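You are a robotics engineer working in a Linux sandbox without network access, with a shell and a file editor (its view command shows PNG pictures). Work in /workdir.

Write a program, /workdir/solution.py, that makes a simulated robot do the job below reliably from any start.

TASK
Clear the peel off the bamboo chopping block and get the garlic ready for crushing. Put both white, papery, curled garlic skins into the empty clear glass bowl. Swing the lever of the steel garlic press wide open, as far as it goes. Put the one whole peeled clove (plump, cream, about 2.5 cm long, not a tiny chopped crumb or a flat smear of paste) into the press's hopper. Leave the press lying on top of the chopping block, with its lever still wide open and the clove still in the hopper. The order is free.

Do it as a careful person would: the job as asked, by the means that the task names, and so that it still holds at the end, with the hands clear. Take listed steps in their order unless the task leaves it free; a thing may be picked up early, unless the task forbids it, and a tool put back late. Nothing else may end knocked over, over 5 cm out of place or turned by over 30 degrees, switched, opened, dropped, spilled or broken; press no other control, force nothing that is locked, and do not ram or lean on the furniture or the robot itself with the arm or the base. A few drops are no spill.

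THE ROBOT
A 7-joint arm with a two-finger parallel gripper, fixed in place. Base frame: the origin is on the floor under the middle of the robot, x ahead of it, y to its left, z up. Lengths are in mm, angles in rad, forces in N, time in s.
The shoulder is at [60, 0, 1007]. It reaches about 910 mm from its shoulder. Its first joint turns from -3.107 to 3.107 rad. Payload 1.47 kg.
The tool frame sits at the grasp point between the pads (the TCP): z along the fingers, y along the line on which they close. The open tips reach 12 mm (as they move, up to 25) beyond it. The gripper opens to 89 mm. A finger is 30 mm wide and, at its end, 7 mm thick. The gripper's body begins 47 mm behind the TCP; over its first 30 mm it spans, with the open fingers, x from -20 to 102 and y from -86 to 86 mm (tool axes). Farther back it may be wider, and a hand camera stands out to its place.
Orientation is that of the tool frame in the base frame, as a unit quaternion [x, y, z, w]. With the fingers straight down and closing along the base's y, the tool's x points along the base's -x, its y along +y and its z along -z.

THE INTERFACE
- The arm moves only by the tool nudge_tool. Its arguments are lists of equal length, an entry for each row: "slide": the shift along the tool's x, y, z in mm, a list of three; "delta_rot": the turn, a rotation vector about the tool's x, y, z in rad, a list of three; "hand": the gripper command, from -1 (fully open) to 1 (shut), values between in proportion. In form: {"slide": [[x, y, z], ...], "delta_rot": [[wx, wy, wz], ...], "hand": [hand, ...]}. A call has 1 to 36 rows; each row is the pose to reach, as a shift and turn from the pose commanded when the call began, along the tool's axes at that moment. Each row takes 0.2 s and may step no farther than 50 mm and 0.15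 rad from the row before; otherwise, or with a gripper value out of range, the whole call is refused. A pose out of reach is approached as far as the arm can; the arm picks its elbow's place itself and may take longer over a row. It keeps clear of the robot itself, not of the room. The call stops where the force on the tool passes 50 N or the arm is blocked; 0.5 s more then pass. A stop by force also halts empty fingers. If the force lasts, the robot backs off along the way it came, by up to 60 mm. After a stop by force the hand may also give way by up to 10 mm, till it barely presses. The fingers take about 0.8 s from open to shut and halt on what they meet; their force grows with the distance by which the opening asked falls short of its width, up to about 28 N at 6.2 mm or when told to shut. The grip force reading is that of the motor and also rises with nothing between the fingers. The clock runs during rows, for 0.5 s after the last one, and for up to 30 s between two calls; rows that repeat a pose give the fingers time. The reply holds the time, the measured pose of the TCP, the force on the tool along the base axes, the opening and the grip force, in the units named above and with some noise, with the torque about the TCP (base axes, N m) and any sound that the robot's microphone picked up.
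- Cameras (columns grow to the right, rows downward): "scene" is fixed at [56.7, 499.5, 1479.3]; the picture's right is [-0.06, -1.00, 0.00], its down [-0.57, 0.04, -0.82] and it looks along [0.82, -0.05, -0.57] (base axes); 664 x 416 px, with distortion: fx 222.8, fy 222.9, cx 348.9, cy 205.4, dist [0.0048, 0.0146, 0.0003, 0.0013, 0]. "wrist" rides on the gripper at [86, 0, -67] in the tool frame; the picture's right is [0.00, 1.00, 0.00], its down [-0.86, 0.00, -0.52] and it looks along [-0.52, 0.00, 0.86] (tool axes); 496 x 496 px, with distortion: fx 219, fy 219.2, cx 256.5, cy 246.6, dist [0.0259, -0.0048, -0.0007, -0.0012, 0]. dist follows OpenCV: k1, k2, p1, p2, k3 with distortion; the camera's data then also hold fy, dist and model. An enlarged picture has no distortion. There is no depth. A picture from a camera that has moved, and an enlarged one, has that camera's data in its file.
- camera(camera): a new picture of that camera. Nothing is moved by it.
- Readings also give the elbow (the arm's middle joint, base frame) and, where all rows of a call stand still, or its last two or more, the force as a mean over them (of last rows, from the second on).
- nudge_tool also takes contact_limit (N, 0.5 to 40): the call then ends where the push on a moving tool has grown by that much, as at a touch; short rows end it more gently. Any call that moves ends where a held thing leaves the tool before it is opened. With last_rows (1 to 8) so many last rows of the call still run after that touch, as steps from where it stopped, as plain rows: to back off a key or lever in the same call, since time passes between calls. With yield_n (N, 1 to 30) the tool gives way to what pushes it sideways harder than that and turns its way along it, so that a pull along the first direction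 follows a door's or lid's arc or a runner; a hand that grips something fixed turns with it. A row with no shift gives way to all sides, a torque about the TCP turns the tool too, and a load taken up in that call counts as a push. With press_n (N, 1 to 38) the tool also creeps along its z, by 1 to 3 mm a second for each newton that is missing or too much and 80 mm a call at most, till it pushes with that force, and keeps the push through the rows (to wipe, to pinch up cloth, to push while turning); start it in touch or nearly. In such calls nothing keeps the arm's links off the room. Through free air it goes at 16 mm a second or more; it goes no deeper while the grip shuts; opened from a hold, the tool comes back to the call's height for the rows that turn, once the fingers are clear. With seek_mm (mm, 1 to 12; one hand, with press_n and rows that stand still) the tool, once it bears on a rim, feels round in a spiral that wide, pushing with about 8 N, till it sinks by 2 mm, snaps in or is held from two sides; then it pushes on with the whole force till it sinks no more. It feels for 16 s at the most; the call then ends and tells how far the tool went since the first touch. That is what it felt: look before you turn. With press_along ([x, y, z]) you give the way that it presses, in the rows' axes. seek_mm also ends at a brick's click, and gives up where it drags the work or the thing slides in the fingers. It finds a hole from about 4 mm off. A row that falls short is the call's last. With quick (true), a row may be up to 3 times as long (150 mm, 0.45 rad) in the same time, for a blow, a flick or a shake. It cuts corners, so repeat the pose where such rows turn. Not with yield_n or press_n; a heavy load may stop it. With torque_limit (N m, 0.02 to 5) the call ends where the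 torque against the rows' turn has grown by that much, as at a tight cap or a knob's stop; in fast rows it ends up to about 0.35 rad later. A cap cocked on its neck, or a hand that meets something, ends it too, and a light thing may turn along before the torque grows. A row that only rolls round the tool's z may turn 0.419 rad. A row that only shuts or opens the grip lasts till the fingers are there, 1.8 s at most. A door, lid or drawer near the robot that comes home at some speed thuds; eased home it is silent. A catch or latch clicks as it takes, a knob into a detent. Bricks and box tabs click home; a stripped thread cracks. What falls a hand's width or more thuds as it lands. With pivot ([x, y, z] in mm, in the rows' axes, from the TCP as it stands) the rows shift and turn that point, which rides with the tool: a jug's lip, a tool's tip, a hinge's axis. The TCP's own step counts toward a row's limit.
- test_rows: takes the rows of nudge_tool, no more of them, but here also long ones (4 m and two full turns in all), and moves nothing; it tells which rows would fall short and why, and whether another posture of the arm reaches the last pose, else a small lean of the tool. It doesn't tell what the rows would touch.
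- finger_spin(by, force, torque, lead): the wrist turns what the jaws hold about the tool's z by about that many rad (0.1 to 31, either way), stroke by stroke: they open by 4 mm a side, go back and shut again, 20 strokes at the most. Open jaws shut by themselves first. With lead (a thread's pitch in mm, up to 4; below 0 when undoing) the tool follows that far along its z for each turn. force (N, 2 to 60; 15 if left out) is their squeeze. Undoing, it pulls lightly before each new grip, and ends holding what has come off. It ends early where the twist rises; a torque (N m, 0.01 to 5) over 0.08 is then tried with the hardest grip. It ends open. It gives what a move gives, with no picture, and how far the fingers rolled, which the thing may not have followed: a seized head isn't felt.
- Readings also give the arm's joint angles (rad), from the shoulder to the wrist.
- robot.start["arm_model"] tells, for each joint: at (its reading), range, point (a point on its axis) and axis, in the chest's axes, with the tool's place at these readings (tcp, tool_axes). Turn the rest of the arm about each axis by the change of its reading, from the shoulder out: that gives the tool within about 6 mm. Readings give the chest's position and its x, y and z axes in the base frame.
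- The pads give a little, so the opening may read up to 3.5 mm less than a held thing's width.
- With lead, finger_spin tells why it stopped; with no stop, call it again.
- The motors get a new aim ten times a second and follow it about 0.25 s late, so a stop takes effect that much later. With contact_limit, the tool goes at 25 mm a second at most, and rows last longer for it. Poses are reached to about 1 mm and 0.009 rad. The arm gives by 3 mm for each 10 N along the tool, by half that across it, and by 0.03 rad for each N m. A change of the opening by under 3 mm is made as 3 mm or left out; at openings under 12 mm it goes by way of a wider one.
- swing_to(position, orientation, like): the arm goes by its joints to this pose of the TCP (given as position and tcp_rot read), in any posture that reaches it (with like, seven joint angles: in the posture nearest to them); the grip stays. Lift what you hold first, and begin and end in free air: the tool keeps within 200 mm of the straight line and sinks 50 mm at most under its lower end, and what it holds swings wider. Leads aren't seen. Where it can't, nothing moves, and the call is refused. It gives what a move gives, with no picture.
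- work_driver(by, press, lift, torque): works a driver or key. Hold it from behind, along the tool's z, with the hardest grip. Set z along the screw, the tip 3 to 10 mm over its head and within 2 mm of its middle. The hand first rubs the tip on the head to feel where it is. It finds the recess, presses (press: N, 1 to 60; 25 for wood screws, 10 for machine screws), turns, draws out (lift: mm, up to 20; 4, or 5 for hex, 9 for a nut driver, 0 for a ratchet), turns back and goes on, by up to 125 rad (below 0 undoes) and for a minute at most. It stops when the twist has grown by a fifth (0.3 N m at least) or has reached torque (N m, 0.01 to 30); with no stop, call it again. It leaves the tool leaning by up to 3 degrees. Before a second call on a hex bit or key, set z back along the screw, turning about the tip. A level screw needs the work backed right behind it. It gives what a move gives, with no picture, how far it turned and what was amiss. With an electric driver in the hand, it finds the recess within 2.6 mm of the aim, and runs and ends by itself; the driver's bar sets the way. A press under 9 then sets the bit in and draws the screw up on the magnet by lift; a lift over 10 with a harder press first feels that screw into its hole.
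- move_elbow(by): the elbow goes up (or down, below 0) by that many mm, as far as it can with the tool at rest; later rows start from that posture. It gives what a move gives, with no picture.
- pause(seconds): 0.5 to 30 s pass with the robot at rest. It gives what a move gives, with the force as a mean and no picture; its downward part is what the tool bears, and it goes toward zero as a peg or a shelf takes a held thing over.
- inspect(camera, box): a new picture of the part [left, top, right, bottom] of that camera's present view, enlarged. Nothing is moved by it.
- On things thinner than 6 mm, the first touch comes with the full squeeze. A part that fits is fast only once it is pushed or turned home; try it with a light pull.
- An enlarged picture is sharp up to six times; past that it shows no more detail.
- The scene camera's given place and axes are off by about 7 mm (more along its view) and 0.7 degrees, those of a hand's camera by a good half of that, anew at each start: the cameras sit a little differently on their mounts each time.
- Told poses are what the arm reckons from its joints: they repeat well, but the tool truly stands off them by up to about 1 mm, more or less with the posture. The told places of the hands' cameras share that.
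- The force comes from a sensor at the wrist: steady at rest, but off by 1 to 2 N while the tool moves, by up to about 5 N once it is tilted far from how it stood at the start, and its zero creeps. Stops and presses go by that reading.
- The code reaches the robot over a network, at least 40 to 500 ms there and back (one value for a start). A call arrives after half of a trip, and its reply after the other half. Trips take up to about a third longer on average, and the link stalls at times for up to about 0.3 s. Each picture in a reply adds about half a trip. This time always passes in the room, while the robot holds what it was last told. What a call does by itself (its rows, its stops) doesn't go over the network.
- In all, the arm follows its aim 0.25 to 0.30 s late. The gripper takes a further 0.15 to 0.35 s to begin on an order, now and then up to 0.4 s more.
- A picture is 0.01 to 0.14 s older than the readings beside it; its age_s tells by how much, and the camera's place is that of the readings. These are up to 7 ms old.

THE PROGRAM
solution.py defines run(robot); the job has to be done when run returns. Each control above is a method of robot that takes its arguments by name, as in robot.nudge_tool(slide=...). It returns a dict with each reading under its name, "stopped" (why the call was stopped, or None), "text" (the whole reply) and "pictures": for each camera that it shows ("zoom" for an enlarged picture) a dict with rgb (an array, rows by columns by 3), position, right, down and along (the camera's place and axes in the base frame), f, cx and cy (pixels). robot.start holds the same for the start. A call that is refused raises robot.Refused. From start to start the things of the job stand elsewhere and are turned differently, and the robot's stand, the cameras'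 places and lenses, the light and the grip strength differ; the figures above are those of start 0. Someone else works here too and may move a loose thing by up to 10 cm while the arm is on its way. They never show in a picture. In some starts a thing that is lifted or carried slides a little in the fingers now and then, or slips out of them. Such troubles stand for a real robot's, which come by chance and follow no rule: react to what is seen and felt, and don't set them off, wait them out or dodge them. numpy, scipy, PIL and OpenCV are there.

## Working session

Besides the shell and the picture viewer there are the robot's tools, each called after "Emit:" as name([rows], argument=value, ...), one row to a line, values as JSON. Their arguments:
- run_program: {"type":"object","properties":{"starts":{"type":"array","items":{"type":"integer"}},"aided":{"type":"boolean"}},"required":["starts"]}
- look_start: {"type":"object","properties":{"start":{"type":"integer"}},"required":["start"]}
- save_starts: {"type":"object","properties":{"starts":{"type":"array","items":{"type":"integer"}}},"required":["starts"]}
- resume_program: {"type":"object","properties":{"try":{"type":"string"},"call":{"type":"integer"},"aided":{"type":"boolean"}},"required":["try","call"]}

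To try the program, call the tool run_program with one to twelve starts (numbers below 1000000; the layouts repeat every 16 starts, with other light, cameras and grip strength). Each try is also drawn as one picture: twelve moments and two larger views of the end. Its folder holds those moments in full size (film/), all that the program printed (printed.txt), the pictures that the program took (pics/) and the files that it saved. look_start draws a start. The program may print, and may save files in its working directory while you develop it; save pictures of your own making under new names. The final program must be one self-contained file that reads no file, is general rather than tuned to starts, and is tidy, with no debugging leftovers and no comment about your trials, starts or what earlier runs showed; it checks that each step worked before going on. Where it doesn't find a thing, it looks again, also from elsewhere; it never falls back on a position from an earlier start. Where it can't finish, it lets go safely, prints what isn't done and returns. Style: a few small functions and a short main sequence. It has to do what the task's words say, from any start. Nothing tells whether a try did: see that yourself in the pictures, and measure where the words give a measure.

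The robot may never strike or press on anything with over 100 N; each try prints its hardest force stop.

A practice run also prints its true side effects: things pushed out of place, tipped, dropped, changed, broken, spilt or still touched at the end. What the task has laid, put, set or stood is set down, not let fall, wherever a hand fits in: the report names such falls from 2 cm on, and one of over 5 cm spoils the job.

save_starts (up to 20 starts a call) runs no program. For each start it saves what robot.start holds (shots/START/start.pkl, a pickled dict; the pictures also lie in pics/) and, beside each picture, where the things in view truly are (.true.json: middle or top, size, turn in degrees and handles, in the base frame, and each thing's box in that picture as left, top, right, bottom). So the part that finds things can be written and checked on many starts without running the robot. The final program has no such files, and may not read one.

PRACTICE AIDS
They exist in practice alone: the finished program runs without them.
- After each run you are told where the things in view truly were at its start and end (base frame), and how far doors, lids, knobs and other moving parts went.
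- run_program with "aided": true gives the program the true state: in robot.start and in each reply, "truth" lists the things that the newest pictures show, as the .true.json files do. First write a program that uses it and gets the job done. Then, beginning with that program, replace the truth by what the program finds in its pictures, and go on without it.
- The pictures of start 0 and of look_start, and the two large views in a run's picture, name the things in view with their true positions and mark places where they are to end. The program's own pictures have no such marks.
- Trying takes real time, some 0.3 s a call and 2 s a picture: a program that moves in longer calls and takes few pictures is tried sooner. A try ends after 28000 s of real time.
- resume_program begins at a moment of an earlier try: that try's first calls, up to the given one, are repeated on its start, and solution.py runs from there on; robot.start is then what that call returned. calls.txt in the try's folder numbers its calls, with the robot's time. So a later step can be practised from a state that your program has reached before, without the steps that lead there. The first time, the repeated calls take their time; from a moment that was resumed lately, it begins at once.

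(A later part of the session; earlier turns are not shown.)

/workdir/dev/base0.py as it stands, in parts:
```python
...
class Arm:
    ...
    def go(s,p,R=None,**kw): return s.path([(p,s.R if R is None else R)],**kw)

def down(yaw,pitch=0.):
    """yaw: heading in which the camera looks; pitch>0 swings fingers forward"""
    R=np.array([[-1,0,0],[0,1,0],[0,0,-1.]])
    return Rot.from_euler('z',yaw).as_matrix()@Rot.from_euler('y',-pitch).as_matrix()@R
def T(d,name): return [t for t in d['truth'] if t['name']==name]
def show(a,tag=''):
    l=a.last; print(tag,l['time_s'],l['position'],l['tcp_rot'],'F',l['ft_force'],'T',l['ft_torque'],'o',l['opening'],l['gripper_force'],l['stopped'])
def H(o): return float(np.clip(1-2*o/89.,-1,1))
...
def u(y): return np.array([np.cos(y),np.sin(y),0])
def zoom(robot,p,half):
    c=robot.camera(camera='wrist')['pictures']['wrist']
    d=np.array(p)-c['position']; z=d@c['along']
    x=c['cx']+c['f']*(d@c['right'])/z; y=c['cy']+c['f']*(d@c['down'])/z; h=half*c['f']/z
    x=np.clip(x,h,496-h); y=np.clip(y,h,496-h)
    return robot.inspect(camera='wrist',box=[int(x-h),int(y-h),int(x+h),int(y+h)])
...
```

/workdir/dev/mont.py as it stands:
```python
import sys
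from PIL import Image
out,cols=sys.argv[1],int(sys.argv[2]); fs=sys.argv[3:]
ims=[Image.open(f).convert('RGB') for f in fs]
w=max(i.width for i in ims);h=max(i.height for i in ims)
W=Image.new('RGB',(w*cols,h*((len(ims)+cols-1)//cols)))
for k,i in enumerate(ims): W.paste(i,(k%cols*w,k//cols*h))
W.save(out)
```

Emit:
run_program(starts=[4], aided=true)

```text
start 4: the program ran to its end; ended at 37 s after 23 calls; force stops 0; side effects: garlic press lever was not taken as far as it goes; picture: runs/004_start4/film.png
truly, at the start (base frame, mm): garlic skin middle [576.0, 123.0, 929.0], turned -41.0 degrees; glass scraps bowl middle [536.0, -205.0, 913.0], turned 70.0 degrees; garlic skin middle [426.0, 36.0, 931.0], turned 40.0 degrees; garlic press lever middle [366.0, -301.0, 916.0], turned to -0.0 degrees (shut 0.0, open 140.0); peeled garlic clove middle [467.0, 124.0, 930.0], turned -90.0 degrees; garlic press hopper top [364.0, -243.0, 885.0], turned -89.0 degrees; garlic press middle [366.0, -306.0, 901.0], turned -89.0 degrees; chopping block top top [468.0, 124.0, 923.0], turned -90.0 degrees; crumb of garlic middle [328.0, 43.0, 925.0], turned -90.0 degrees; garlic paste middle [322.0, 63.0, 925.0]
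truly, at the end (base frame, mm): garlic skin middle [576.0, 123.0, 929.0], turned -41.0 degrees; glass scraps bowl middle [536.0, -205.0, 913.0], turned 70.0 degrees; garlic skin middle [426.0, 36.0, 931.0], turned 40.0 degrees; garlic press lever middle [470.0, 233.0, 959.0], turned to -0.0 degrees (shut 0.0, open 140.0); peeled garlic clove middle [467.0, 124.0, 930.0], turned -90.0 degrees; garlic press hopper top [527.0, 233.0, 928.0], turned 180.0 degrees; garlic press middle [464.0, 233.0, 944.0], turned 180.0 degrees; chopping block top top [468.0, 124.0, 923.0], turned -90.0 degrees; crumb of garlic middle [365.0, 183.0, 927.0], turned -90.0 degrees; crumb of garlic middle [366.0, 148.0, 926.0], turned -90.0 degrees; bamboo chopping block middle [468.0, 124.0, 901.0], turned -90.0 degrees; crumb of garlic middle [354.0, 164.0, 925.0], turned -90.0 degrees; garlic paste middle [339.0, 102.0, 925.0]; garlic paste middle [310.0, 131.0, 924.0]; garlic paste middle [322.0, 63.0, 925.0]; crumb of garlic middle [328.0, 43.0, 925.0], turned -90.0 degrees
truly, parts that move: garlic press lever turns from 0 (shut) to 140 (open) degrees: -0 at the start, -0 to 48.6 on the way, -0 at the end; plus key slides from 0 (shut) to 2 (open) mm: -0 at the start, -0 to -0 on the way, -0 at the end; front right zone key slides from 0 (shut) to 2 (open) mm: -0 at the start, -0 to -0 on the way, -0 at the end
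STOP stopped in row 9: the force on the tool changed by as much as was asked; the commanded pose now lies on the row's line, as far along as the tool got
  press [462.0, 234.0, 944.0] -180.0 0 [923.0, 965.0]  lever -0.0 [550.0, 234.0, 959.0]
 24.9 [402.8, 233.1, 974.7] [0.001, 0.976, 0.001, 0.217] F [0.2, -0.1, -0.6] T [0.01, 0.0, 0.04] o 44.5 0.0 None
  press [462.0, 234.0, 944.0] -180.0 0 [923.0, 965.0]  lever -0.0 [550.0, 234.0, 959.0]
 27.5 [402.3, 234.4, 975.9] [0.0, 0.976, 0.001, 0.216] F [-0.2, -0.3, -0.4] T [0.05, -0.08, 0.03] o 20.8 28.0 None
 29.0 [413.3, 234.1, 1016.8] [-0.001, 0.998, -0.004, 0.068] F [0.1, 0.5, -1.3] T [0.02, 0.13, 0.02] o 20.8 28.1 None
  press [463.0, 233.0, 944.0] 180.0 0 [923.0, 965.0]  lever 16.1 [551.0, 233.0, 959.0]
 30.9 [435.5, 234.1, 1054.3] [-0.001, 0.997, 0.002, -0.071] F [-0.2, 0.4, -1.6] T [-0.01, 0.08, -0.03] o 20.8 27.4 None
  press [464.0, 234.0, 945.0] 180.0 1 [923.0, 967.0]  lever 32.6 [552.0, 234.0, 961.0]
 32.7 [467.1, 233.6, 1081.8] [0.002, 0.977, -0.001, -0.213] F [-0.5, 0.4, -0.7] T [0.04, -0.01, -0.01] o 20.8 27.7 None
  press [464.0, 233.0, 944.0] 180.0 0 [923.0, 965.0]  lever 48.6 [552.0, 232.0, 959.0]
 35.1 [467.9, 233.9, 1082.3] [0.002, 0.977, -0.002, -0.215] F [-0.3, 0.2, 0.2] T [-0.04, -0.08, -0.02] o 45.2 0.1 None
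  press [464.0, 233.0, 944.0] 180.0 0 [923.0, 965.0]  lever -0.0 [552.0, 233.0, 959.0]
  press [464.0, 233.0, 944.0] 180.0 0 [923.0, 965.0]  lever -0.0 [552.0, 233.0, 959.0]
```

```bash
cd /workdir; cut -c1-200 runs/004_start4/printed.txt
```

```text
STOP stopped in row 9: the force on the tool changed by as much as was asked; the commanded pose now lies on the row's line, as far along as the tool got
  press [462.0, 234.0, 944.0] -180.0 0 [923.0, 965.0]  lever -0.0 [550.0, 234.0, 959.0]
 24.9 [402.8, 233.1, 974.7] [0.001, 0.976, 0.001, 0.217] F [0.2, -0.1, -0.6] T [0.01, 0.0, 0.04] o 44.5 0.0 None
  press [462.0, 234.0, 944.0] -180.0 0 [923.0, 965.0]  lever -0.0 [550.0, 234.0, 959.0]
 27.5 [402.3, 234.4, 975.9] [0.0, 0.976, 0.001, 0.216] F [-0.2, -0.3, -0.4] T [0.05, -0.08, 0.03] o 20.8 28.0 None
 29.0 [413.3, 234.1, 1016.8] [-0.001, 0.998, -0.004, 0.068] F [0.1, 0.5, -1.3] T [0.02, 0.13, 0.02] o 20.8 28.1 None
  press [463.0, 233.0, 944.0] 180.0 0 [923.0, 965.0]  lever 16.1 [551.0, 233.0, 959.0]
 30.9 [435.5, 234.1, 1054.3] [-0.001, 0.997, 0.002, -0.071] F [-0.2, 0.4, -1.6] T [-0.01, 0.08, -0.03] o 20.8 27.4 None
  press [464.0, 234.0, 945.0] 180.0 1 [923.0, 967.0]  lever 32.6 [552.0, 234.0, 961.0]
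 32.7 [467.1, 233.6, 1081.8] [0.002, 0.977, -0.001, -0.213] F [-0.5, 0.4, -0.7] T [0.04, -0.01, -0.01] o 20.8 27.7 None
  press [464.0, 233.0, 944.0] 180.0 0 [923.0, 965.0]  lever 48.6 [552.0, 232.0, 959.0]
 35.1 [467.9, 233.9, 1082.3] [0.002, 0.977, -0.002, -0.215] F [-0.3, 0.2, 0.2] T [-0.04, -0.08, -0.02] o 45.2 0.1 None
  press [464.0, 233.0, 944.0] 180.0 0 [923.0, 965.0]  lever -0.0 [552.0, 233.0, 959.0]
  press [464.0, 233.0, 944.0] 180.0 0 [923.0, 965.0]  lever -0.0 [552.0, 233.0, 959.0]
```

```bash
cd /workdir; cat dev/base0.py > solution.py; cat >> solution.py <<'E'
def run(robot):
    a=Arm(robot)
    sc=robot.start['pictures']['scene']
    c=sc['position']
    p=np.array([400,-50,1150.])
    for yaw in [0.0,np.pi/2,np.pi]:
        a.go(p,down(yaw+0.001) if yaw else down(0),hand=H(20)); print(a.last['joint angles'],a.last['elbow'])
        d=p+[0,0,120]-c; z=d@sc['along']
        x=sc['cx']+sc['f']*(d@sc['right'])/z; y=sc['cy']+sc['f']*(d@sc['down'])/z; h=95
        y=max(y,h)
        r=robot.inspect(camera='scene',box=[int(x-h),int(y-h),int(x+h),int(y+h)])
        pickle.dump((a.p,a.R,r['pictures']['zoom']),open(f'g{int(yaw*10)}.pkl','wb'))
    pr=T(robot.start,'garlic press')[0]; c=np.array(pr['centre']); yaw=np.radians(pr['yaw'])
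    k=0
    for y,pit,h,off in [(np.pi,0,70,0),(np.pi,-0.3,60,50),(np.pi,0.7,30,50),(np.pi,0.7,30,-50),(np.pi/2,0,70,0),(np.pi/2,0,70,-50)]:
        R=down(y,pit)
        a.go(c+[0,0,h+50]-u(yaw)*off,R,hand=-1)
        a.go(c+[0,0,h]-u(y)*(0+pit*40)-u(yaw)*off,R); show(a)
        r=zoom(robot,c-u(yaw)*off,70 if off else 110)
        pickle.dump((r['truth'],r['pictures']['zoom']),open(f'p{k}.pkl','wb')); k+=1
E
```

```text
(no output)
```

Emit:
run_program(starts=[4], aided=true)

```text
start 4: the program ran to its end; ended at 32 s after 30 calls; force stops 0; side effects: garlic press lever was not taken as far as it goes; picture: runs/005_start4/film.png
truly, at the start (base frame, mm): garlic skin middle [576.0, 123.0, 929.0], turned -41.0 degrees; glass scraps bowl middle [536.0, -205.0, 913.0], turned 70.0 degrees; garlic skin middle [426.0, 36.0, 931.0], turned 40.0 degrees; garlic press lever middle [366.0, -301.0, 916.0], turned to -0.0 degrees (shut 0.0, open 140.0); peeled garlic clove middle [467.0, 124.0, 930.0], turned -90.0 degrees; garlic press hopper top [364.0, -243.0, 885.0], turned -89.0 degrees; garlic press middle [366.0, -306.0, 901.0], turned -89.0 degrees; chopping block top top [468.0, 124.0, 923.0], turned -90.0 degrees; crumb of garlic middle [328.0, 43.0, 925.0], turned -90.0 degrees; garlic paste middle [322.0, 63.0, 925.0]
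truly, at the end (base frame, mm): garlic skin middle [576.0, 123.0, 929.0], turned -41.0 degrees; glass scraps bowl middle [557.0, -184.0, 913.0], turned 73.0 degrees; garlic skin middle [426.0, 36.0, 931.0], turned 40.0 degrees; garlic press lever middle [366.0, -301.0, 916.0], turned to -0.0 degrees (shut 0.0, open 140.0); peeled garlic clove middle [467.0, 124.0, 930.0], turned -90.0 degrees; garlic press middle [366.0, -306.0, 901.0], turned -89.0 degrees; chopping block top top [468.0, 124.0, 923.0], turned -90.0 degrees; kitchen paper sheet middle [440.0, -530.0, 880.0], its own corners [[329.0, -426.0, 880.0], [341.0, -645.0, 880.0], [550.0, -634.0, 880.0], [539.0, -415.0, 880.0]], 100% lying open; silicone spatula middle [695.0, -320.0, 886.0], turned 91.0 degrees; garlic paste middle [322.0, 63.0, 925.0]
truly, parts that move: garlic press lever turns from 0 (shut) to 140 (open) degrees: -0 at the start, -0 to -0 on the way, -0 at the end; top utensil unit drawer slides from 0 (shut) to 475 (open) mm: 0 at the start, 0 to 0 on the way, 0 at the end
[-0.461, -0.424, 0.229, 1.913, 0.093, 1.646, 2.901] [-1.1, 44.0, 1295.0]
[-0.175, -0.412, 0.017, 1.915, 0.01, 1.635, 1.408] [-8.0, 13.2, 1297.0]
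[0.105, -0.421, -0.178, 1.916, -0.079, 1.639, -0.063] [-11.1, -16.9, 1296.1]
 13.1 [365.8, -305.2, 970.8] [1.0, -0.002, 0.001, -0.003] F [-0.4, 0.0, 0.1] T [0.0, -0.05, -0.01] o 88.5 0.1 None
 16.1 [353.4, -256.2, 961.2] [0.989, 0.0, 0.151, -0.001] F [0.0, -0.5, -0.3] T [0.07, -0.01, 0.05] o 88.5 0.0 None
 20.4 [393.0, -256.3, 931.2] [0.94, -0.003, -0.341, 0.0] F [0.2, 0.4, 1.4] T [-0.06, -0.22, -0.02] o 88.8 0.0 None
 23.4 [394.5, -356.4, 931.8] [0.939, 0.0, -0.345, 0.005] F [-0.7, 0.2, 0.5] T [-0.03, -0.18, -0.05] o 88.8 0.0 None
 28.7 [365.1, -307.4, 970.7] [-0.706, 0.708, 0.0, 0.0] F [-0.1, 0.1, -0.1] T [-0.02, -0.01, 0.0] o 88.5 0.0 None
 31.8 [366.5, -355.9, 969.9] [0.709, -0.705, 0.0, 0.001] F [-0.5, 0.1, -0.5] T [-0.01, -0.09, 0.01] o 88.5 0.1 None
```

```bash
cd /workdir; ls runs/005_start4 runs/005_start4/*/ | tr '\n' ' '; ls
```

```text
runs/005_start4: calls.txt film film.png g0.pkl g15.pkl g31.pkl p0.pkl p1.pkl p2.pkl p3.pkl p4.pkl p5.pkl pics printed.txt solution.py  runs/005_start4/film/: 00_0s.png 01_0s.png 02_6s.png 03_6s.png 04_12s.png 05_12s.png 06_19s.png 07_19s.png 08_28s.png 09_28s.png 10_32s.png 11_32s.png  runs/005_start4/pics/: 000_scene.json 000_scene.png 000_wrist.json 000_wrist.png 002_zoom.json 002_zoom.png 005_zoom.json 005_zoom.png 007_zoom.json 007_zoom.png 011_wrist.json 011_wrist.png 012_zoom.json 012_zoom.png 015_wrist.json 015_wrist.png 016_zoom.json 016_zoom.png 020_wrist.json 020_wrist.png 021_zoom.json 021_zoom.png 024_wrist.json 024_wrist.png 025_zoom.json 025_zoom.png 029_wrist.json 029_wrist.png 030_zoom.json 030_zoom.png 033_wrist.json 033_wrist.png 034_zoom.json 034_zoom.png dev
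pics
runs
shots
solution.py
start0
tmp
```

```bash
cd /workdir; cat > tmp/grid.py <<'E'
import pickle,cv2,numpy as np
from scipy.spatial.transform import Rotation as Rot
def proj(c,P):
    d=np.asarray(P)-c['position']; z=d@c['along']
    return np.stack([c['cx']+c['f']*(d@c['right'])/z,c['cy']+c['f']*(d@c['down'])/z],-1)
ims=[]
for n in (0,15,31):
    p,R,c=pickle.load(open(f'runs/005_start4/g{n}.pkl','rb'))
    S=2; im=cv2.resize(c['rgb'][...,::-1],None,fx=S,fy=S,interpolation=cv2.INTER_CUBIC)
    ax=R[:,1] if n==15 else R[:,0]
    for x in range(-100,121,20):
        a,b=proj(c,[p+ax*x+R[:,2]*40,p+ax*x-R[:,2]*240])*S
        cv2.line(im,tuple(a.astype(int)),tuple(b.astype(int)),(0,255,0) if x else (0,0,255),1); cv2.putText(im,str(x),tuple(a.astype(int)+[-10,12]),0,0.35,(0,255,255))
    for z in range(-240,41,20):
        a,b=proj(c,[p+ax*-100+R[:,2]*z,p+ax*120+R[:,2]*z])*S
        cv2.line(im,tuple(a.astype(int)),tuple(b.astype(int)),(0,255,0) if z else (0,0,255),1); cv2.putText(im,str(z),tuple(a.astype(int)),0,0.35,(0,255,255))
    ims.append(im)
cv2.imwrite('tmp/g.png',np.hstack([ims[0],ims[2]]))
E
python3 tmp/grid.py; python3 dev/mont.py tmp/m.png 3 runs/005_start4/pics/0{12,16,21,25,30,34}_zoom.png
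```

```text
(no output)
```

View /workdir/tmp/g.png

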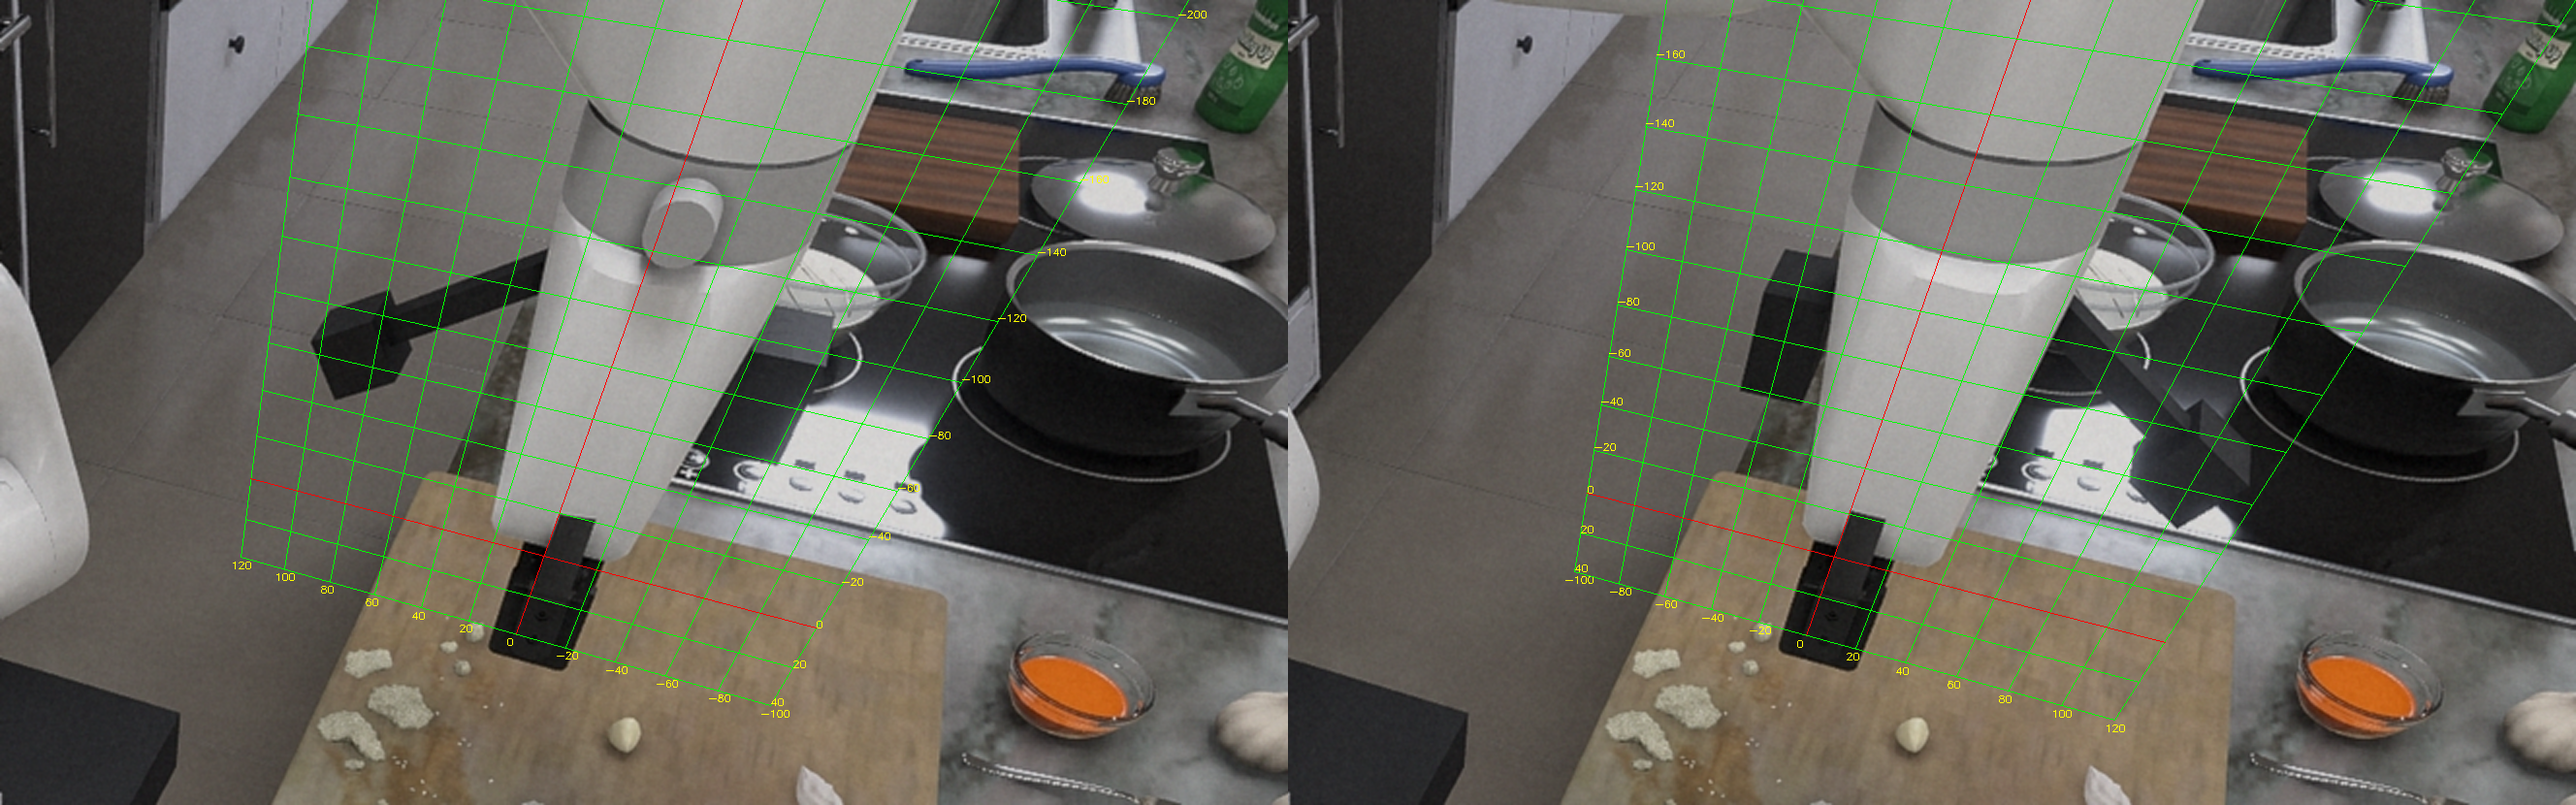

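View /workdir/tmp/m.png

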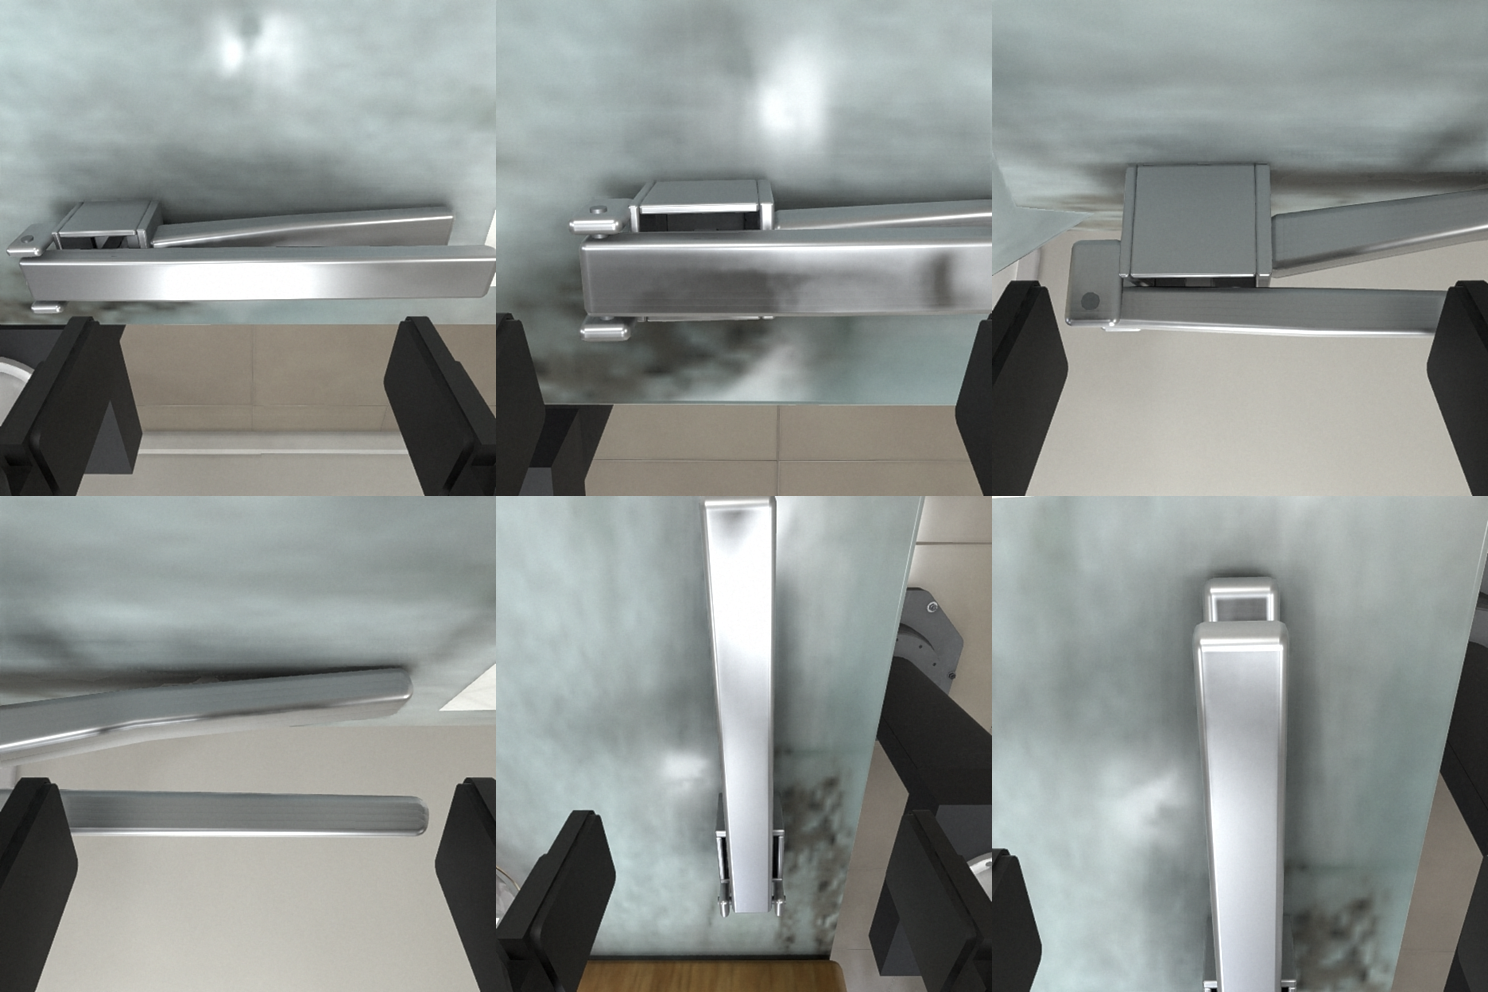

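```bash
cd /workdir; cat > dev/arm.py <<'E'
import numpy as np, cv2, pickle, time
from scipy.spatial.transform import Rotation

UP = np.array([0.0, 0.0, 1.0])
FULL_OPEN = 89.0
TIP = 25.0

def heading(a):
    return np.array([np.cos(a), np.sin(a), 0.0])

def wrap(a):
    return (a + np.pi) % (2 * np.pi) - np.pi

def tool_axes(yaw, pitch=0.0):
    return Rotation.from_euler("ZY", [yaw, np.pi - pitch]).as_matrix()

class Arm:
    def __init__(self, robot):
        self.robot, self.state, self.jaws = robot, robot.start, FULL_OPEN
        self.shoulder = np.array(robot.start["chest position"]) + robot.start["arm_model"]["point"][0]

    @property
    def tcp(self):
        return np.array(self.state["position"], float)

    @property
    def axes(self):
        return Rotation.from_quat(self.state["tcp_rot"]).as_matrix()

    def bearing(self, p):
        return np.arctan2(p[1] - self.shoulder[1], p[0] - self.shoulder[0])

    def pose(self):
        x, y, z = self.axes.T
        guess = self.bearing(self.tcp) + np.pi - self.state["joint angles"][6]
        yaw = guess + wrap(np.arctan2(-y[0], y[1]) - guess)
        return np.r_[self.tcp, yaw, np.arctan2(z @ heading(yaw), -z[2])]

    def easy_yaw(self, p, yaw, period=2*np.pi):
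        mid = self.bearing(p) + np.pi
        return mid + (yaw - mid + period / 2) % period - period / 2

    def rows(self, poses):
        tcp, axes = self.tcp, self.axes
        return dict(slide=[((q[:3] - tcp) @ axes).tolist() for q in poses],
                    delta_rot=[Rotation.from_matrix(axes.T @ tool_axes(*q[3:])).as_rotvec().tolist() for q in poses],
                    hand=[float(1 - 2 * self.jaws / FULL_OPEN)] * len(poses))

    def follow(self, poses, step=40.0, turn=0.12, **limits):
        path = [self.pose()]
        for q in poses:
            d = q - path[-1]
            n = int(np.ceil(max(np.linalg.norm(d[:3]) / step, np.linalg.norm(d[3:]) / turn, 1)))
            path += list(np.linspace(path[-1], q, n + 1)[1:])
        for k in range(1, len(path), 36):
            self.state = self.robot.nudge_tool(**self.rows(path[k:k + 36]), **limits)
            if self.state["stopped"]:
                print('   STOP',self.state['stopped'][:90])
                return False
        return True

    def move(self, p, yaw=None, pitch=0.0, **how):
        return self.follow([np.r_[p, self.pose()[3] if yaw is None else yaw, pitch]], **how)

    def set_jaws(self, opening, rows=3):
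        self.jaws = opening
        self.state = self.robot.nudge_tool(slide=[[0, 0, 0]]*rows, delta_rot=[[0, 0, 0]]*rows, hand=[float(1 - 2 * self.jaws / FULL_OPEN)]*rows)
        return self.state["opening"]
def T(d,name): return [t for t in d['truth'] if t['name']==name]
def show(a,tag=''):
    l=a.state; print(tag,l['time_s'],l['position'],np.degrees(a.pose()[3:]).round(1),'F',l['ft_force'],'o',l['opening'],l['gripper_force'],'q',np.round(l['joint angles'],1))
E
cat dev/arm.py > solution.py; cat >> solution.py <<'E'
TRUTH={}
SHOTS=[]
def snap(arm,tag,p=None,half=None):
    robot=arm.robot
    if p is None:
        r=robot.camera(camera='wrist'); pic=r['pictures']['wrist']
    else:
        c=robot.start['pictures']['wrist']
        R0=Rotation.from_quat(robot.start['tcp_rot']).as_matrix(); M=arm.axes@R0.T
        d=np.array(p)-(arm.tcp+M@(c['position']-robot.start['position'])); z=d@M@c['along']
        x=c['cx']+c['f']*(d@M@c['right'])/z; y=c['cy']+c['f']*(d@M@c['down'])/z; h=min(247,max(42,half*c['f']/z))
        x=np.clip(x,h,496-h); y=np.clip(y,h,496-h)
        r=robot.inspect(camera='wrist',box=[int(x-h),int(y-h),int(x+h),int(y+h)]); pic=r['pictures']['zoom']
    SHOTS.append(dict(tag=tag,pic=pic,truth=r['truth'],state={k:v for k,v in arm.state.items() if k not in('truth','pictures')}))
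    for n in set(t['name'] for t in r['truth']):
        if len(T(r,n))>=len(TRUTH.get(n,[])): TRUTH[n]=T(r,n)
    return r
def cam_to(arm,c,yaw,pitch=0.):
    arm.move(np.array(c,float)-tool_axes(yaw,pitch)@[86,0,-67],yaw,pitch)
def st(arm,tag='st'):
    r=snap(arm,tag)
    for t in T(r,'garlic press'): print('  press',t['centre'],t['yaw'],t['tilt'],t['foot_top_z'],end='')
    for t in T(r,'garlic press lever'): print('  lever',t['now'],t['pivot'],end='')
    for t in T(r,'peeled garlic clove'): print('  clove',t['centre'],t['yaw'],t['tilt'],end='')
    print(); return r
def swing(piv,psi,r=130,t0=np.radians(64),n=28,end=141):
    out=[]
    for a in np.radians(np.linspace(0,end,n+1)):
        pit=a-t0
        e=heading(psi)*np.cos(a)+UP*np.sin(a)
        out.append(np.r_[piv+e*r-tool_axes(psi,pit)[:,2]*14,psi,pit])
    return out
def reach(arm,q):
    z=tool_axes(*q[3:])[:,2]; w=q[:3]-247*z-arm.shoulder; a=w@z
    return np.hypot(a,np.linalg.norm(w-a*z)-76)
def pick(arm,t,h):
    c=np.array(t['centre']); yaw=arm.easy_yaw(c,np.radians(t['yaw']),np.pi)
    arm.jaws=89
    cam_to(arm,c+[0,0,190],yaw); snap(arm,'top '+t['name'],c,60)
    g=np.r_[c[:2],t['foot_top_z'][0]+TIP+h]
    arm.jaws=45
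    arm.move(g+[0,0,40],yaw); snap(arm,'hover '+t['name'])
    arm.move(g,yaw,step=10,contact_limit=5)
    arm.set_jaws(0); show(arm,'grip')
    arm.move(g+[0,0,45],yaw,step=15); snap(arm,'held '+t['name'],arm.tcp-[0,0,20],40); show(arm,'lift')
    return g
def run(robot):
    arm=Arm(robot)
    try: job(arm)
    finally: pickle.dump(SHOTS,open('shots.pkl','wb'))
def job(arm):
    for c,yaw,pit in [([430,-220,1330],np.pi,-0.54),([430,220,1330],np.pi,-0.54),([500,30,1280],np.pi/2,0),([500,-30,1280],1.5*np.pi,0)]:
        cam_to(arm,c,yaw,pit); show(arm,'survey'); snap(arm,'survey')
    blk=np.array(TRUTH['chopping block top'][0]['top']); bowl=np.array(TRUTH['glass scraps bowl'][0]['centre'])
    for t in list(TRUTH['garlic skin']):
        g=pick(arm,t,2)
        b=np.r_[bowl[:2],g[2]+45]; yaw=arm.easy_yaw(b,arm.pose()[3],np.pi)
        arm.move(b,yaw,step=25); b[2]=888+TIP+4
        arm.move(b,yaw,step=8,contact_limit=4); show(arm,'bowl')
        arm.set_jaws(38); arm.move(b+[0,0,120],yaw)
    pr=TRUTH['garlic press'][0]; psi0=np.radians(pr['yaw']); hop=np.array(TRUTH['garlic press hopper'][0]['top'])
    g=hop+heading(psi0)*6; g[2]=880+TIP+6
    yaw=arm.easy_yaw(g,psi0,np.pi)
    arm.jaws=89
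    arm.move(np.r_[g[:2],1080],yaw); snap(arm,'press')
    arm.jaws=60
    arm.move(g+[0,0,50],yaw); arm.move(g,step=10,contact_limit=6); arm.set_jaws(0); show(arm,'press')
    arm.move(g+[0,0,80],step=15); st(arm)
    piv=blk+[-50,-110,36]; psi=arm.easy_yaw(piv,np.pi/2+0.1)
    print('reach',[int(reach(arm,q)) for q in swing(piv,psi,n=4)])
    q=piv+heading(psi)*31+[0,0,-5]; y2=arm.easy_yaw(q,yaw+psi-psi0)
    arm.move(q+[0,0,37],y2,step=20,turn=0.08); st(arm)
    arm.move(q-[0,0,4],step=5,contact_limit=4); arm.set_jaws(60)
    arm.move(q+[0,0,130]); r=st(arm,'placed')
    piv=np.array(T(r,'garlic press lever')[0]['pivot'])
    arc=swing(piv,psi)
    arm.jaws=45
    arm.follow([arc[0]+[0,0,100,0,0]]); st(arm)
    print(arm.robot.test_rows(**arm.rows(arc))['text'])
    arm.follow([arc[0]+[0,0,25,0,0]]); arm.follow([arc[0]],step=8,contact_limit=5); show(arm,'lever'); st(arm)
    arm.robot.camera(camera='scene')
    arm.set_jaws(0); show(arm)
    for k in range(1,29,7):
        arm.follow(arc[k:k+7]); show(arm); st(arm)
    arm.robot.camera(camera='scene')
    arm.set_jaws(45); st(arm)
    p=arm.pose(); arm.follow([p+np.r_[-arm.axes[:,2]*70,0,0]]); st(arm)
    arm.follow([arm.pose()+[0,0,80,0,0]])
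    hop=piv+heading(psi)*25; y3=arm.easy_yaw(hop,psi+np.pi)
    arm.move(hop+[0,0,220],y3); arm.jaws=89
    cam_to(arm,hop+[0,0,200]+heading(psi)*60,y3); r=snap(arm,'open',hop,60); st(arm)
    hop=np.array(T(r,'garlic press hopper')[0]['top'])
    arm.move(arm.tcp+[0,0,80])
    cam_to(arm,hop+[0,0,200]+heading(psi+np.pi/2)*150,arm.easy_yaw(hop,psi-np.pi/2)); snap(arm,'openside',hop+[0,0,40],80)
    arm.move(arm.tcp+[0,0,80])
E
```

```text
(no output)
```

Emit:
run_program(starts=[8], aided=true)

```text
start 8: the program crashed; ended at 113 s after 75 calls; force stops 0; side effects: scraps bowl was pushed out of place; garlic press lever was not taken as far as it goes; picture: runs/006_start8/film.png
truly, at the start (base frame, mm): garlic skin middle [742.0, 164.0, 929.0], turned 16.0 degrees; glass scraps bowl middle [770.0, -50.0, 913.0], turned -90.0 degrees; garlic skin middle [754.0, 128.0, 931.0], turned 110.0 degrees; garlic press lever middle [600.0, -207.0, 916.0], turned to -0.0 degrees (shut 0.0, open 140.0); peeled garlic clove middle [668.0, 274.0, 930.0], turned -90.0 degrees; garlic press hopper top [600.0, -149.0, 885.0], turned -90.0 degrees; garlic press middle [600.0, -212.0, 901.0], turned -90.0 degrees; chopping block top top [668.0, 274.0, 923.0], turned -90.0 degrees
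truly, at the end (base frame, mm): garlic skin middle [742.0, 164.0, 929.0], turned 16.0 degrees; glass scraps bowl middle [776.0, -114.0, 913.0], turned -66.0 degrees; garlic press lever middle [609.0, 246.0, 959.0], turned to -0.0 degrees (shut 0.0, open 140.0); peeled garlic clove middle [668.0, 274.0, 930.0], turned -90.0 degrees; garlic press hopper top [615.0, 189.0, 928.0], turned 96.0 degrees; garlic press middle [608.0, 252.0, 944.0], turned 96.0 degrees; chopping block top top [668.0, 274.0, 923.0], turned -90.0 degrees; crumb of garlic middle [552.0, 168.0, 925.0], turned -90.0 degrees; crumb of garlic middle [528.0, 193.0, 925.0], turned -90.0 degrees; garlic paste middle [522.0, 213.0, 925.0]; garlic paste middle [539.0, 251.0, 925.0]; bamboo chopping block middle [668.0, 274.0, 901.0], turned -90.0 degrees; crumb of garlic middle [566.0, 298.0, 926.0], turned -90.0 degrees; garlic paste middle [510.0, 281.0, 924.0]; silicone spatula middle [895.0, -170.0, 886.0], turned 91.0 degrees; crumb of garlic middle [554.0, 314.0, 925.0], turned -90.0 degrees
truly, parts that move: garlic press lever turns from 0 (shut) to 140 (open) degrees: -0 at the start, -0 to -0 on the way, -0 at the end; top utensil unit drawer slides from 0 (shut) to 475 (open) mm: 0 at the start, 0 to 0 on the way, 0 at the end
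6.8 [600.0, 293.2, 1047.8] [105.9 -54. ] F [-0.7, -1.6, 0.3] o 0.0 19.0 q [ 0.8  1.1 -0.   0.4 -0.9  2.1  1.8]
  press [608.0, 252.0, 944.0] 96.0 0 [923.0, 965.0]  lever -0.0 [618.0, 164.0, 959.0]  clove [668.0, 274.0, 930.0] -90.0 0
 101.0 [623.4, 120.2, 1095.1] [95.9 41.4] F [0.0, 1.0, -0.2] o 0.0 18.6 q [-0.3  0.4  0.3  1.3  0.6  1.5  1.4]
  press [608.0, 252.0, 944.0] 96.0 0 [923.0, 965.0]  lever -0.0 [618.0, 164.0, 959.0]  clove [668.0, 274.0, 930.0] -90.0 0
 103.4 [629.3, 50.1, 1044.3] [95.8 76.8] F [-0.3, 1.2, -0.5] o 0.0 18.8 q [-0.6  0.7  0.3  1.4  1.   1.7  1.1]
  press [608.0, 252.0, 944.0] 96.0 0 [923.0, 965.0]  lever -0.0 [618.0, 164.0, 959.0]  clove [668.0, 274.0, 930.0] -90.0 0
  press [608.0, 252.0, 944.0] 96.0 0 [923.0, 965.0]  lever -0.0 [618.0, 164.0, 959.0]  clove [668.0, 274.0, 930.0] -90.0 0
  press [608.0, 252.0, 944.0] 96.0 0 [923.0, 965.0]  lever -0.0 [618.0, 164.0, 959.0]  clove [668.0, 274.0, 930.0] -90.0 0
  press [608.0, 252.0, 944.0] 96.0 0 [923.0, 965.0]  lever -0.0 [618.0, 164.0, 959.0]  clove [668.0, 274.0, 930.0] -90.0 0
Traceback (most recent call last):
  File "solution.py", line 120, in run
    try: job(arm)
         ~~~^^^^^
  File "solution.py", line 165, in job
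    cam_to(arm,hop+[0,0,200]+heading(psi+np.pi/2)*150,arm.easy_yaw(hop,psi-np.pi/2)); snap(arm,'openside',hop+[0,0,40],80)
    ~~~~~~^^^^^^^^^^^^^^^^^^^^^^^^^^^^^^^^^^^^^^^^^^^^^^^^^^^^^^^^^^^^^^^^^^^^^^^^^^
  File "solution.py", line 90, in cam_to
    arm.move(np.array(c,float)-tool_axes(yaw,pitch)@[86,0,-67],yaw,pitch)
    ~~~~~~~~^^^^^^^^^^^^^^^^^^^^^^^^^^^^^^^^^^^^^^^^^^^^^^^^^^^^^^^^^^^^^
  File "solution.py", line 63, in move
    return self.follow([np.r_[p, self.pose()[3] if yaw is None else yaw, pitch]], **how)
           ~~~~~~~~~~~^^^^^^^^^^^^^^^^^^^^^^^^^^^^^^^^^^^^^^^^^^^^^^^^^^^^^^^^^^^^^^^^^^
  File "solution.py", line 56, in follow
    self.state = self.robot.nudge_tool(**self.rows(path[k:k + 36]), **limits)
                 ~~~~~~~~~~~~~~~~~~~~~^^^^^^^^^^^^^^^^^^^^^^^^^^^^^^^^^^^^^^^
Refused: row 1 steps farther than a row can; nothing moved
```

```bash
cd /workdir; cut -c1-200 runs/006_start8/printed.txt | head -40
```

```text
survey 6.0 [391.1, -220.2, 1228.4] [180.1 -30.9] F [-0.7, -0.4, 0.3] o 88.9 0.0 q [-0.  -0.6 -0.5  2.  -0.   1.3 -0.5]
survey 9.2 [390.6, 220.9, 1229.1] [180.  -30.9] F [-0.5, 0.0, 0.8] o 88.9 0.0 q [-0.1 -0.7  0.5  2.   0.1  1.3  0.4]
survey 13.0 [499.7, 115.0, 1213.4] [89.8  0.3] F [-0.2, -0.3, 0.0] o 88.9 0.0 q [-0.5  0.1  0.9  1.3 -0.1  1.8  1.9]
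survey 19.2 [501.3, -116.2, 1213.0] [ 2.702e+02 -2.000e-01] F [0.1, 0.2, 0.0] o 88.9 0.0 q [-0.8  0.1  0.6  1.2 -0.   1.8 -1.8]
grip 29.2 [733.0, 161.9, 966.2] [195.9  -0.4] F [0.1, -0.3, 0.2] o 0.0 14.8 q [ 0.2  1.1  0.2  0.4 -0.2  1.7 -0. ]
lift 30.1 [733.0, 161.9, 967.2] [195.9  -0.4] F [-0.2, -0.2, 0.1] o 0.0 14.5 q [ 0.2  1.1  0.2  0.4 -0.2  1.7 -0. ]
   STOP stopped in row 13: the force on the tool changed by as much as was asked; the commanded po
bowl 36.5 [759.7, 10.6, 942.3] [ 1.959e+02 -1.000e-01] F [0.1, -0.1, -0.1] o 0.0 14.3 q [-0.   1.1  0.2  0.4 -0.2  1.6 -0.2]
grip 46.3 [746.2, 89.0, 967.6] [147.   -0.5] F [-0.1, -0.1, 0.4] o 0.0 18.2 q [ 0.1  1.1 -0.   0.4  0.   1.7  0.7]
lift 47.2 [745.4, 91.8, 969.4] [143.7  -0.5] F [0.0, -0.4, 0.3] o 0.0 18.0 q [ 0.1  1.1 -0.   0.4  0.   1.7  0.8]
   STOP stopped in row 14: the force on the tool changed by as much as was asked; the commanded po
bowl 53.3 [762.3, -12.0, 931.9] [ 1.436e+02 -1.000e-01] F [-1.1, -0.3, 0.0] o 0.0 18.5 q [-0.   1.1 -0.   0.4  0.   1.6  0.6]
press 65.0 [599.8, -155.5, 910.3] [89.8  0.1] F [-0.4, 0.0, 0.1] o 34.1 22.7 q [-0.1  0.4 -0.2  1.7  0.1  1.   1.2]
  press [600.0, -211.0, 982.0] -90.0 0 [961.0, 1003.0]  lever -0.0 [600.0, -123.0, 997.0]  clove [668.0, 274.0, 930.0] -90.0 0
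reach [685, 649, 607, 573, 561]
  press [609.0, 252.0, 982.0] 96.0 0 [961.0, 1003.0]  lever -0.0 [618.0, 164.0, 997.0]  clove [668.0, 274.0, 930.0] -90.0 0
   STOP stopped in row 9: the force on the tool changed by as much as was asked; the commanded pos
  press [608.0, 252.0, 944.0] 96.0 0 [923.0, 965.0]  lever -0.0 [618.0, 164.0, 959.0]  clove [668.0, 274.0, 930.0] -90.0 0
  press [608.0, 252.0, 944.0] 96.0 0 [923.0, 965.0]  lever -0.0 [618.0, 164.0, 959.0]  clove [668.0, 274.0, 930.0] -90.0 0
would fall short: row 1, 2, 3, 4, 5, 6, 7, 8 (row 1: the arm is stretched; short by 99.0 mm and 0.244 rad; another posture of the arm reaches the last pose)
lever 91.7 [601.4, 298.6, 1056.0] [108.2 -60. ] F [-0.9, -1.6, -0.3] o 44.9 0.0 q [ 0.9  1.1 -0.1  0.4 -1.   2.1  1.8]
  press [608.0, 252.0, 944.0] 96.0 0 [923.0, 965.0]  lever -0.0 [618.0, 164.0, 959.0]  clove [668.0, 274.0, 930.0] -90.0 0
 94.0 [601.4, 298.6, 1055.9] [108.2 -60.1] F [-0.7, -1.8, -0.3] o 0.0 18.5 q [ 0.9  1.1 -0.1  0.4 -1.   2.1  1.8]
 95.3 [599.9, 299.3, 1046.6] [107.4 -60.1] F [-0.7, -1.5, -0.2] o 0.0 19.2 q [ 0.9  1.1 -0.1  0.4 -1.   2.1  1.8]
  press [608.0, 252.0, 944.0] 96.0 0 [923.0, 965.0]  lever -0.0 [618.0, 164.0, 959.0]  clove [668.0, 274.0, 930.0] -90.0 0
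 96.8 [600.0, 293.2, 1047.8] [105.9 -54. ] F [-0.7, -1.6, 0.3] o 0.0 19.0 q [ 0.8  1.1 -0.   0.4 -0.9  2.1  1.8]
  press [608.0, 252.0, 944.0] 96.0 0 [923.0, 965.0]  lever -0.0 [618.0, 164.0, 959.0]  clove [668.0, 274.0, 930.0] -90.0 0
 101.0 [623.4, 120.2, 1095.1] [95.9 41.4] F [0.0, 1.0, -0.2] o 0.0 18.6 q [-0.3  0.4  0.3  1.3  0.6  1.5  1.4]
  press [608.0, 252.0, 944.0] 96.0 0 [923.0, 965.0]  lever -0.0 [618.0, 164.0, 959.0]  clove [668.0, 274.0, 930.0] -90.0 0
 103.4 [629.3, 50.1, 1044.3] [95.8 76.8] F [-0.3, 1.2, -0.5] o 0.0 18.8 q [-0.6  0.7  0.3  1.4  1.   1.7  1.1]
  press [608.0, 252.0, 944.0] 96.0 0 [923.0, 965.0]  lever -0.0 [618.0, 164.0, 959.0]  clove [668.0, 274.0, 930.0] -90.0 0
  press [608.0, 252.0, 944.0] 96.0 0 [923.0, 965.0]  lever -0.0 [618.0, 164.0, 959.0]  clove [668.0, 274.0, 930.0] -90.0 0
  press [608.0, 252.0, 944.0] 96.0 0 [923.0, 965.0]  lever -0.0 [618.0, 164.0, 959.0]  clove [668.0, 274.0, 930.0] -90.0 0
  press [608.0, 252.0, 944.0] 96.0 0 [923.0, 965.0]  lever -0.0 [618.0, 164.0, 959.0]  clove [668.0, 274.0, 930.0] -90.0 0
Traceback (most recent call last):
  File "solution.py", line 120, in run
```

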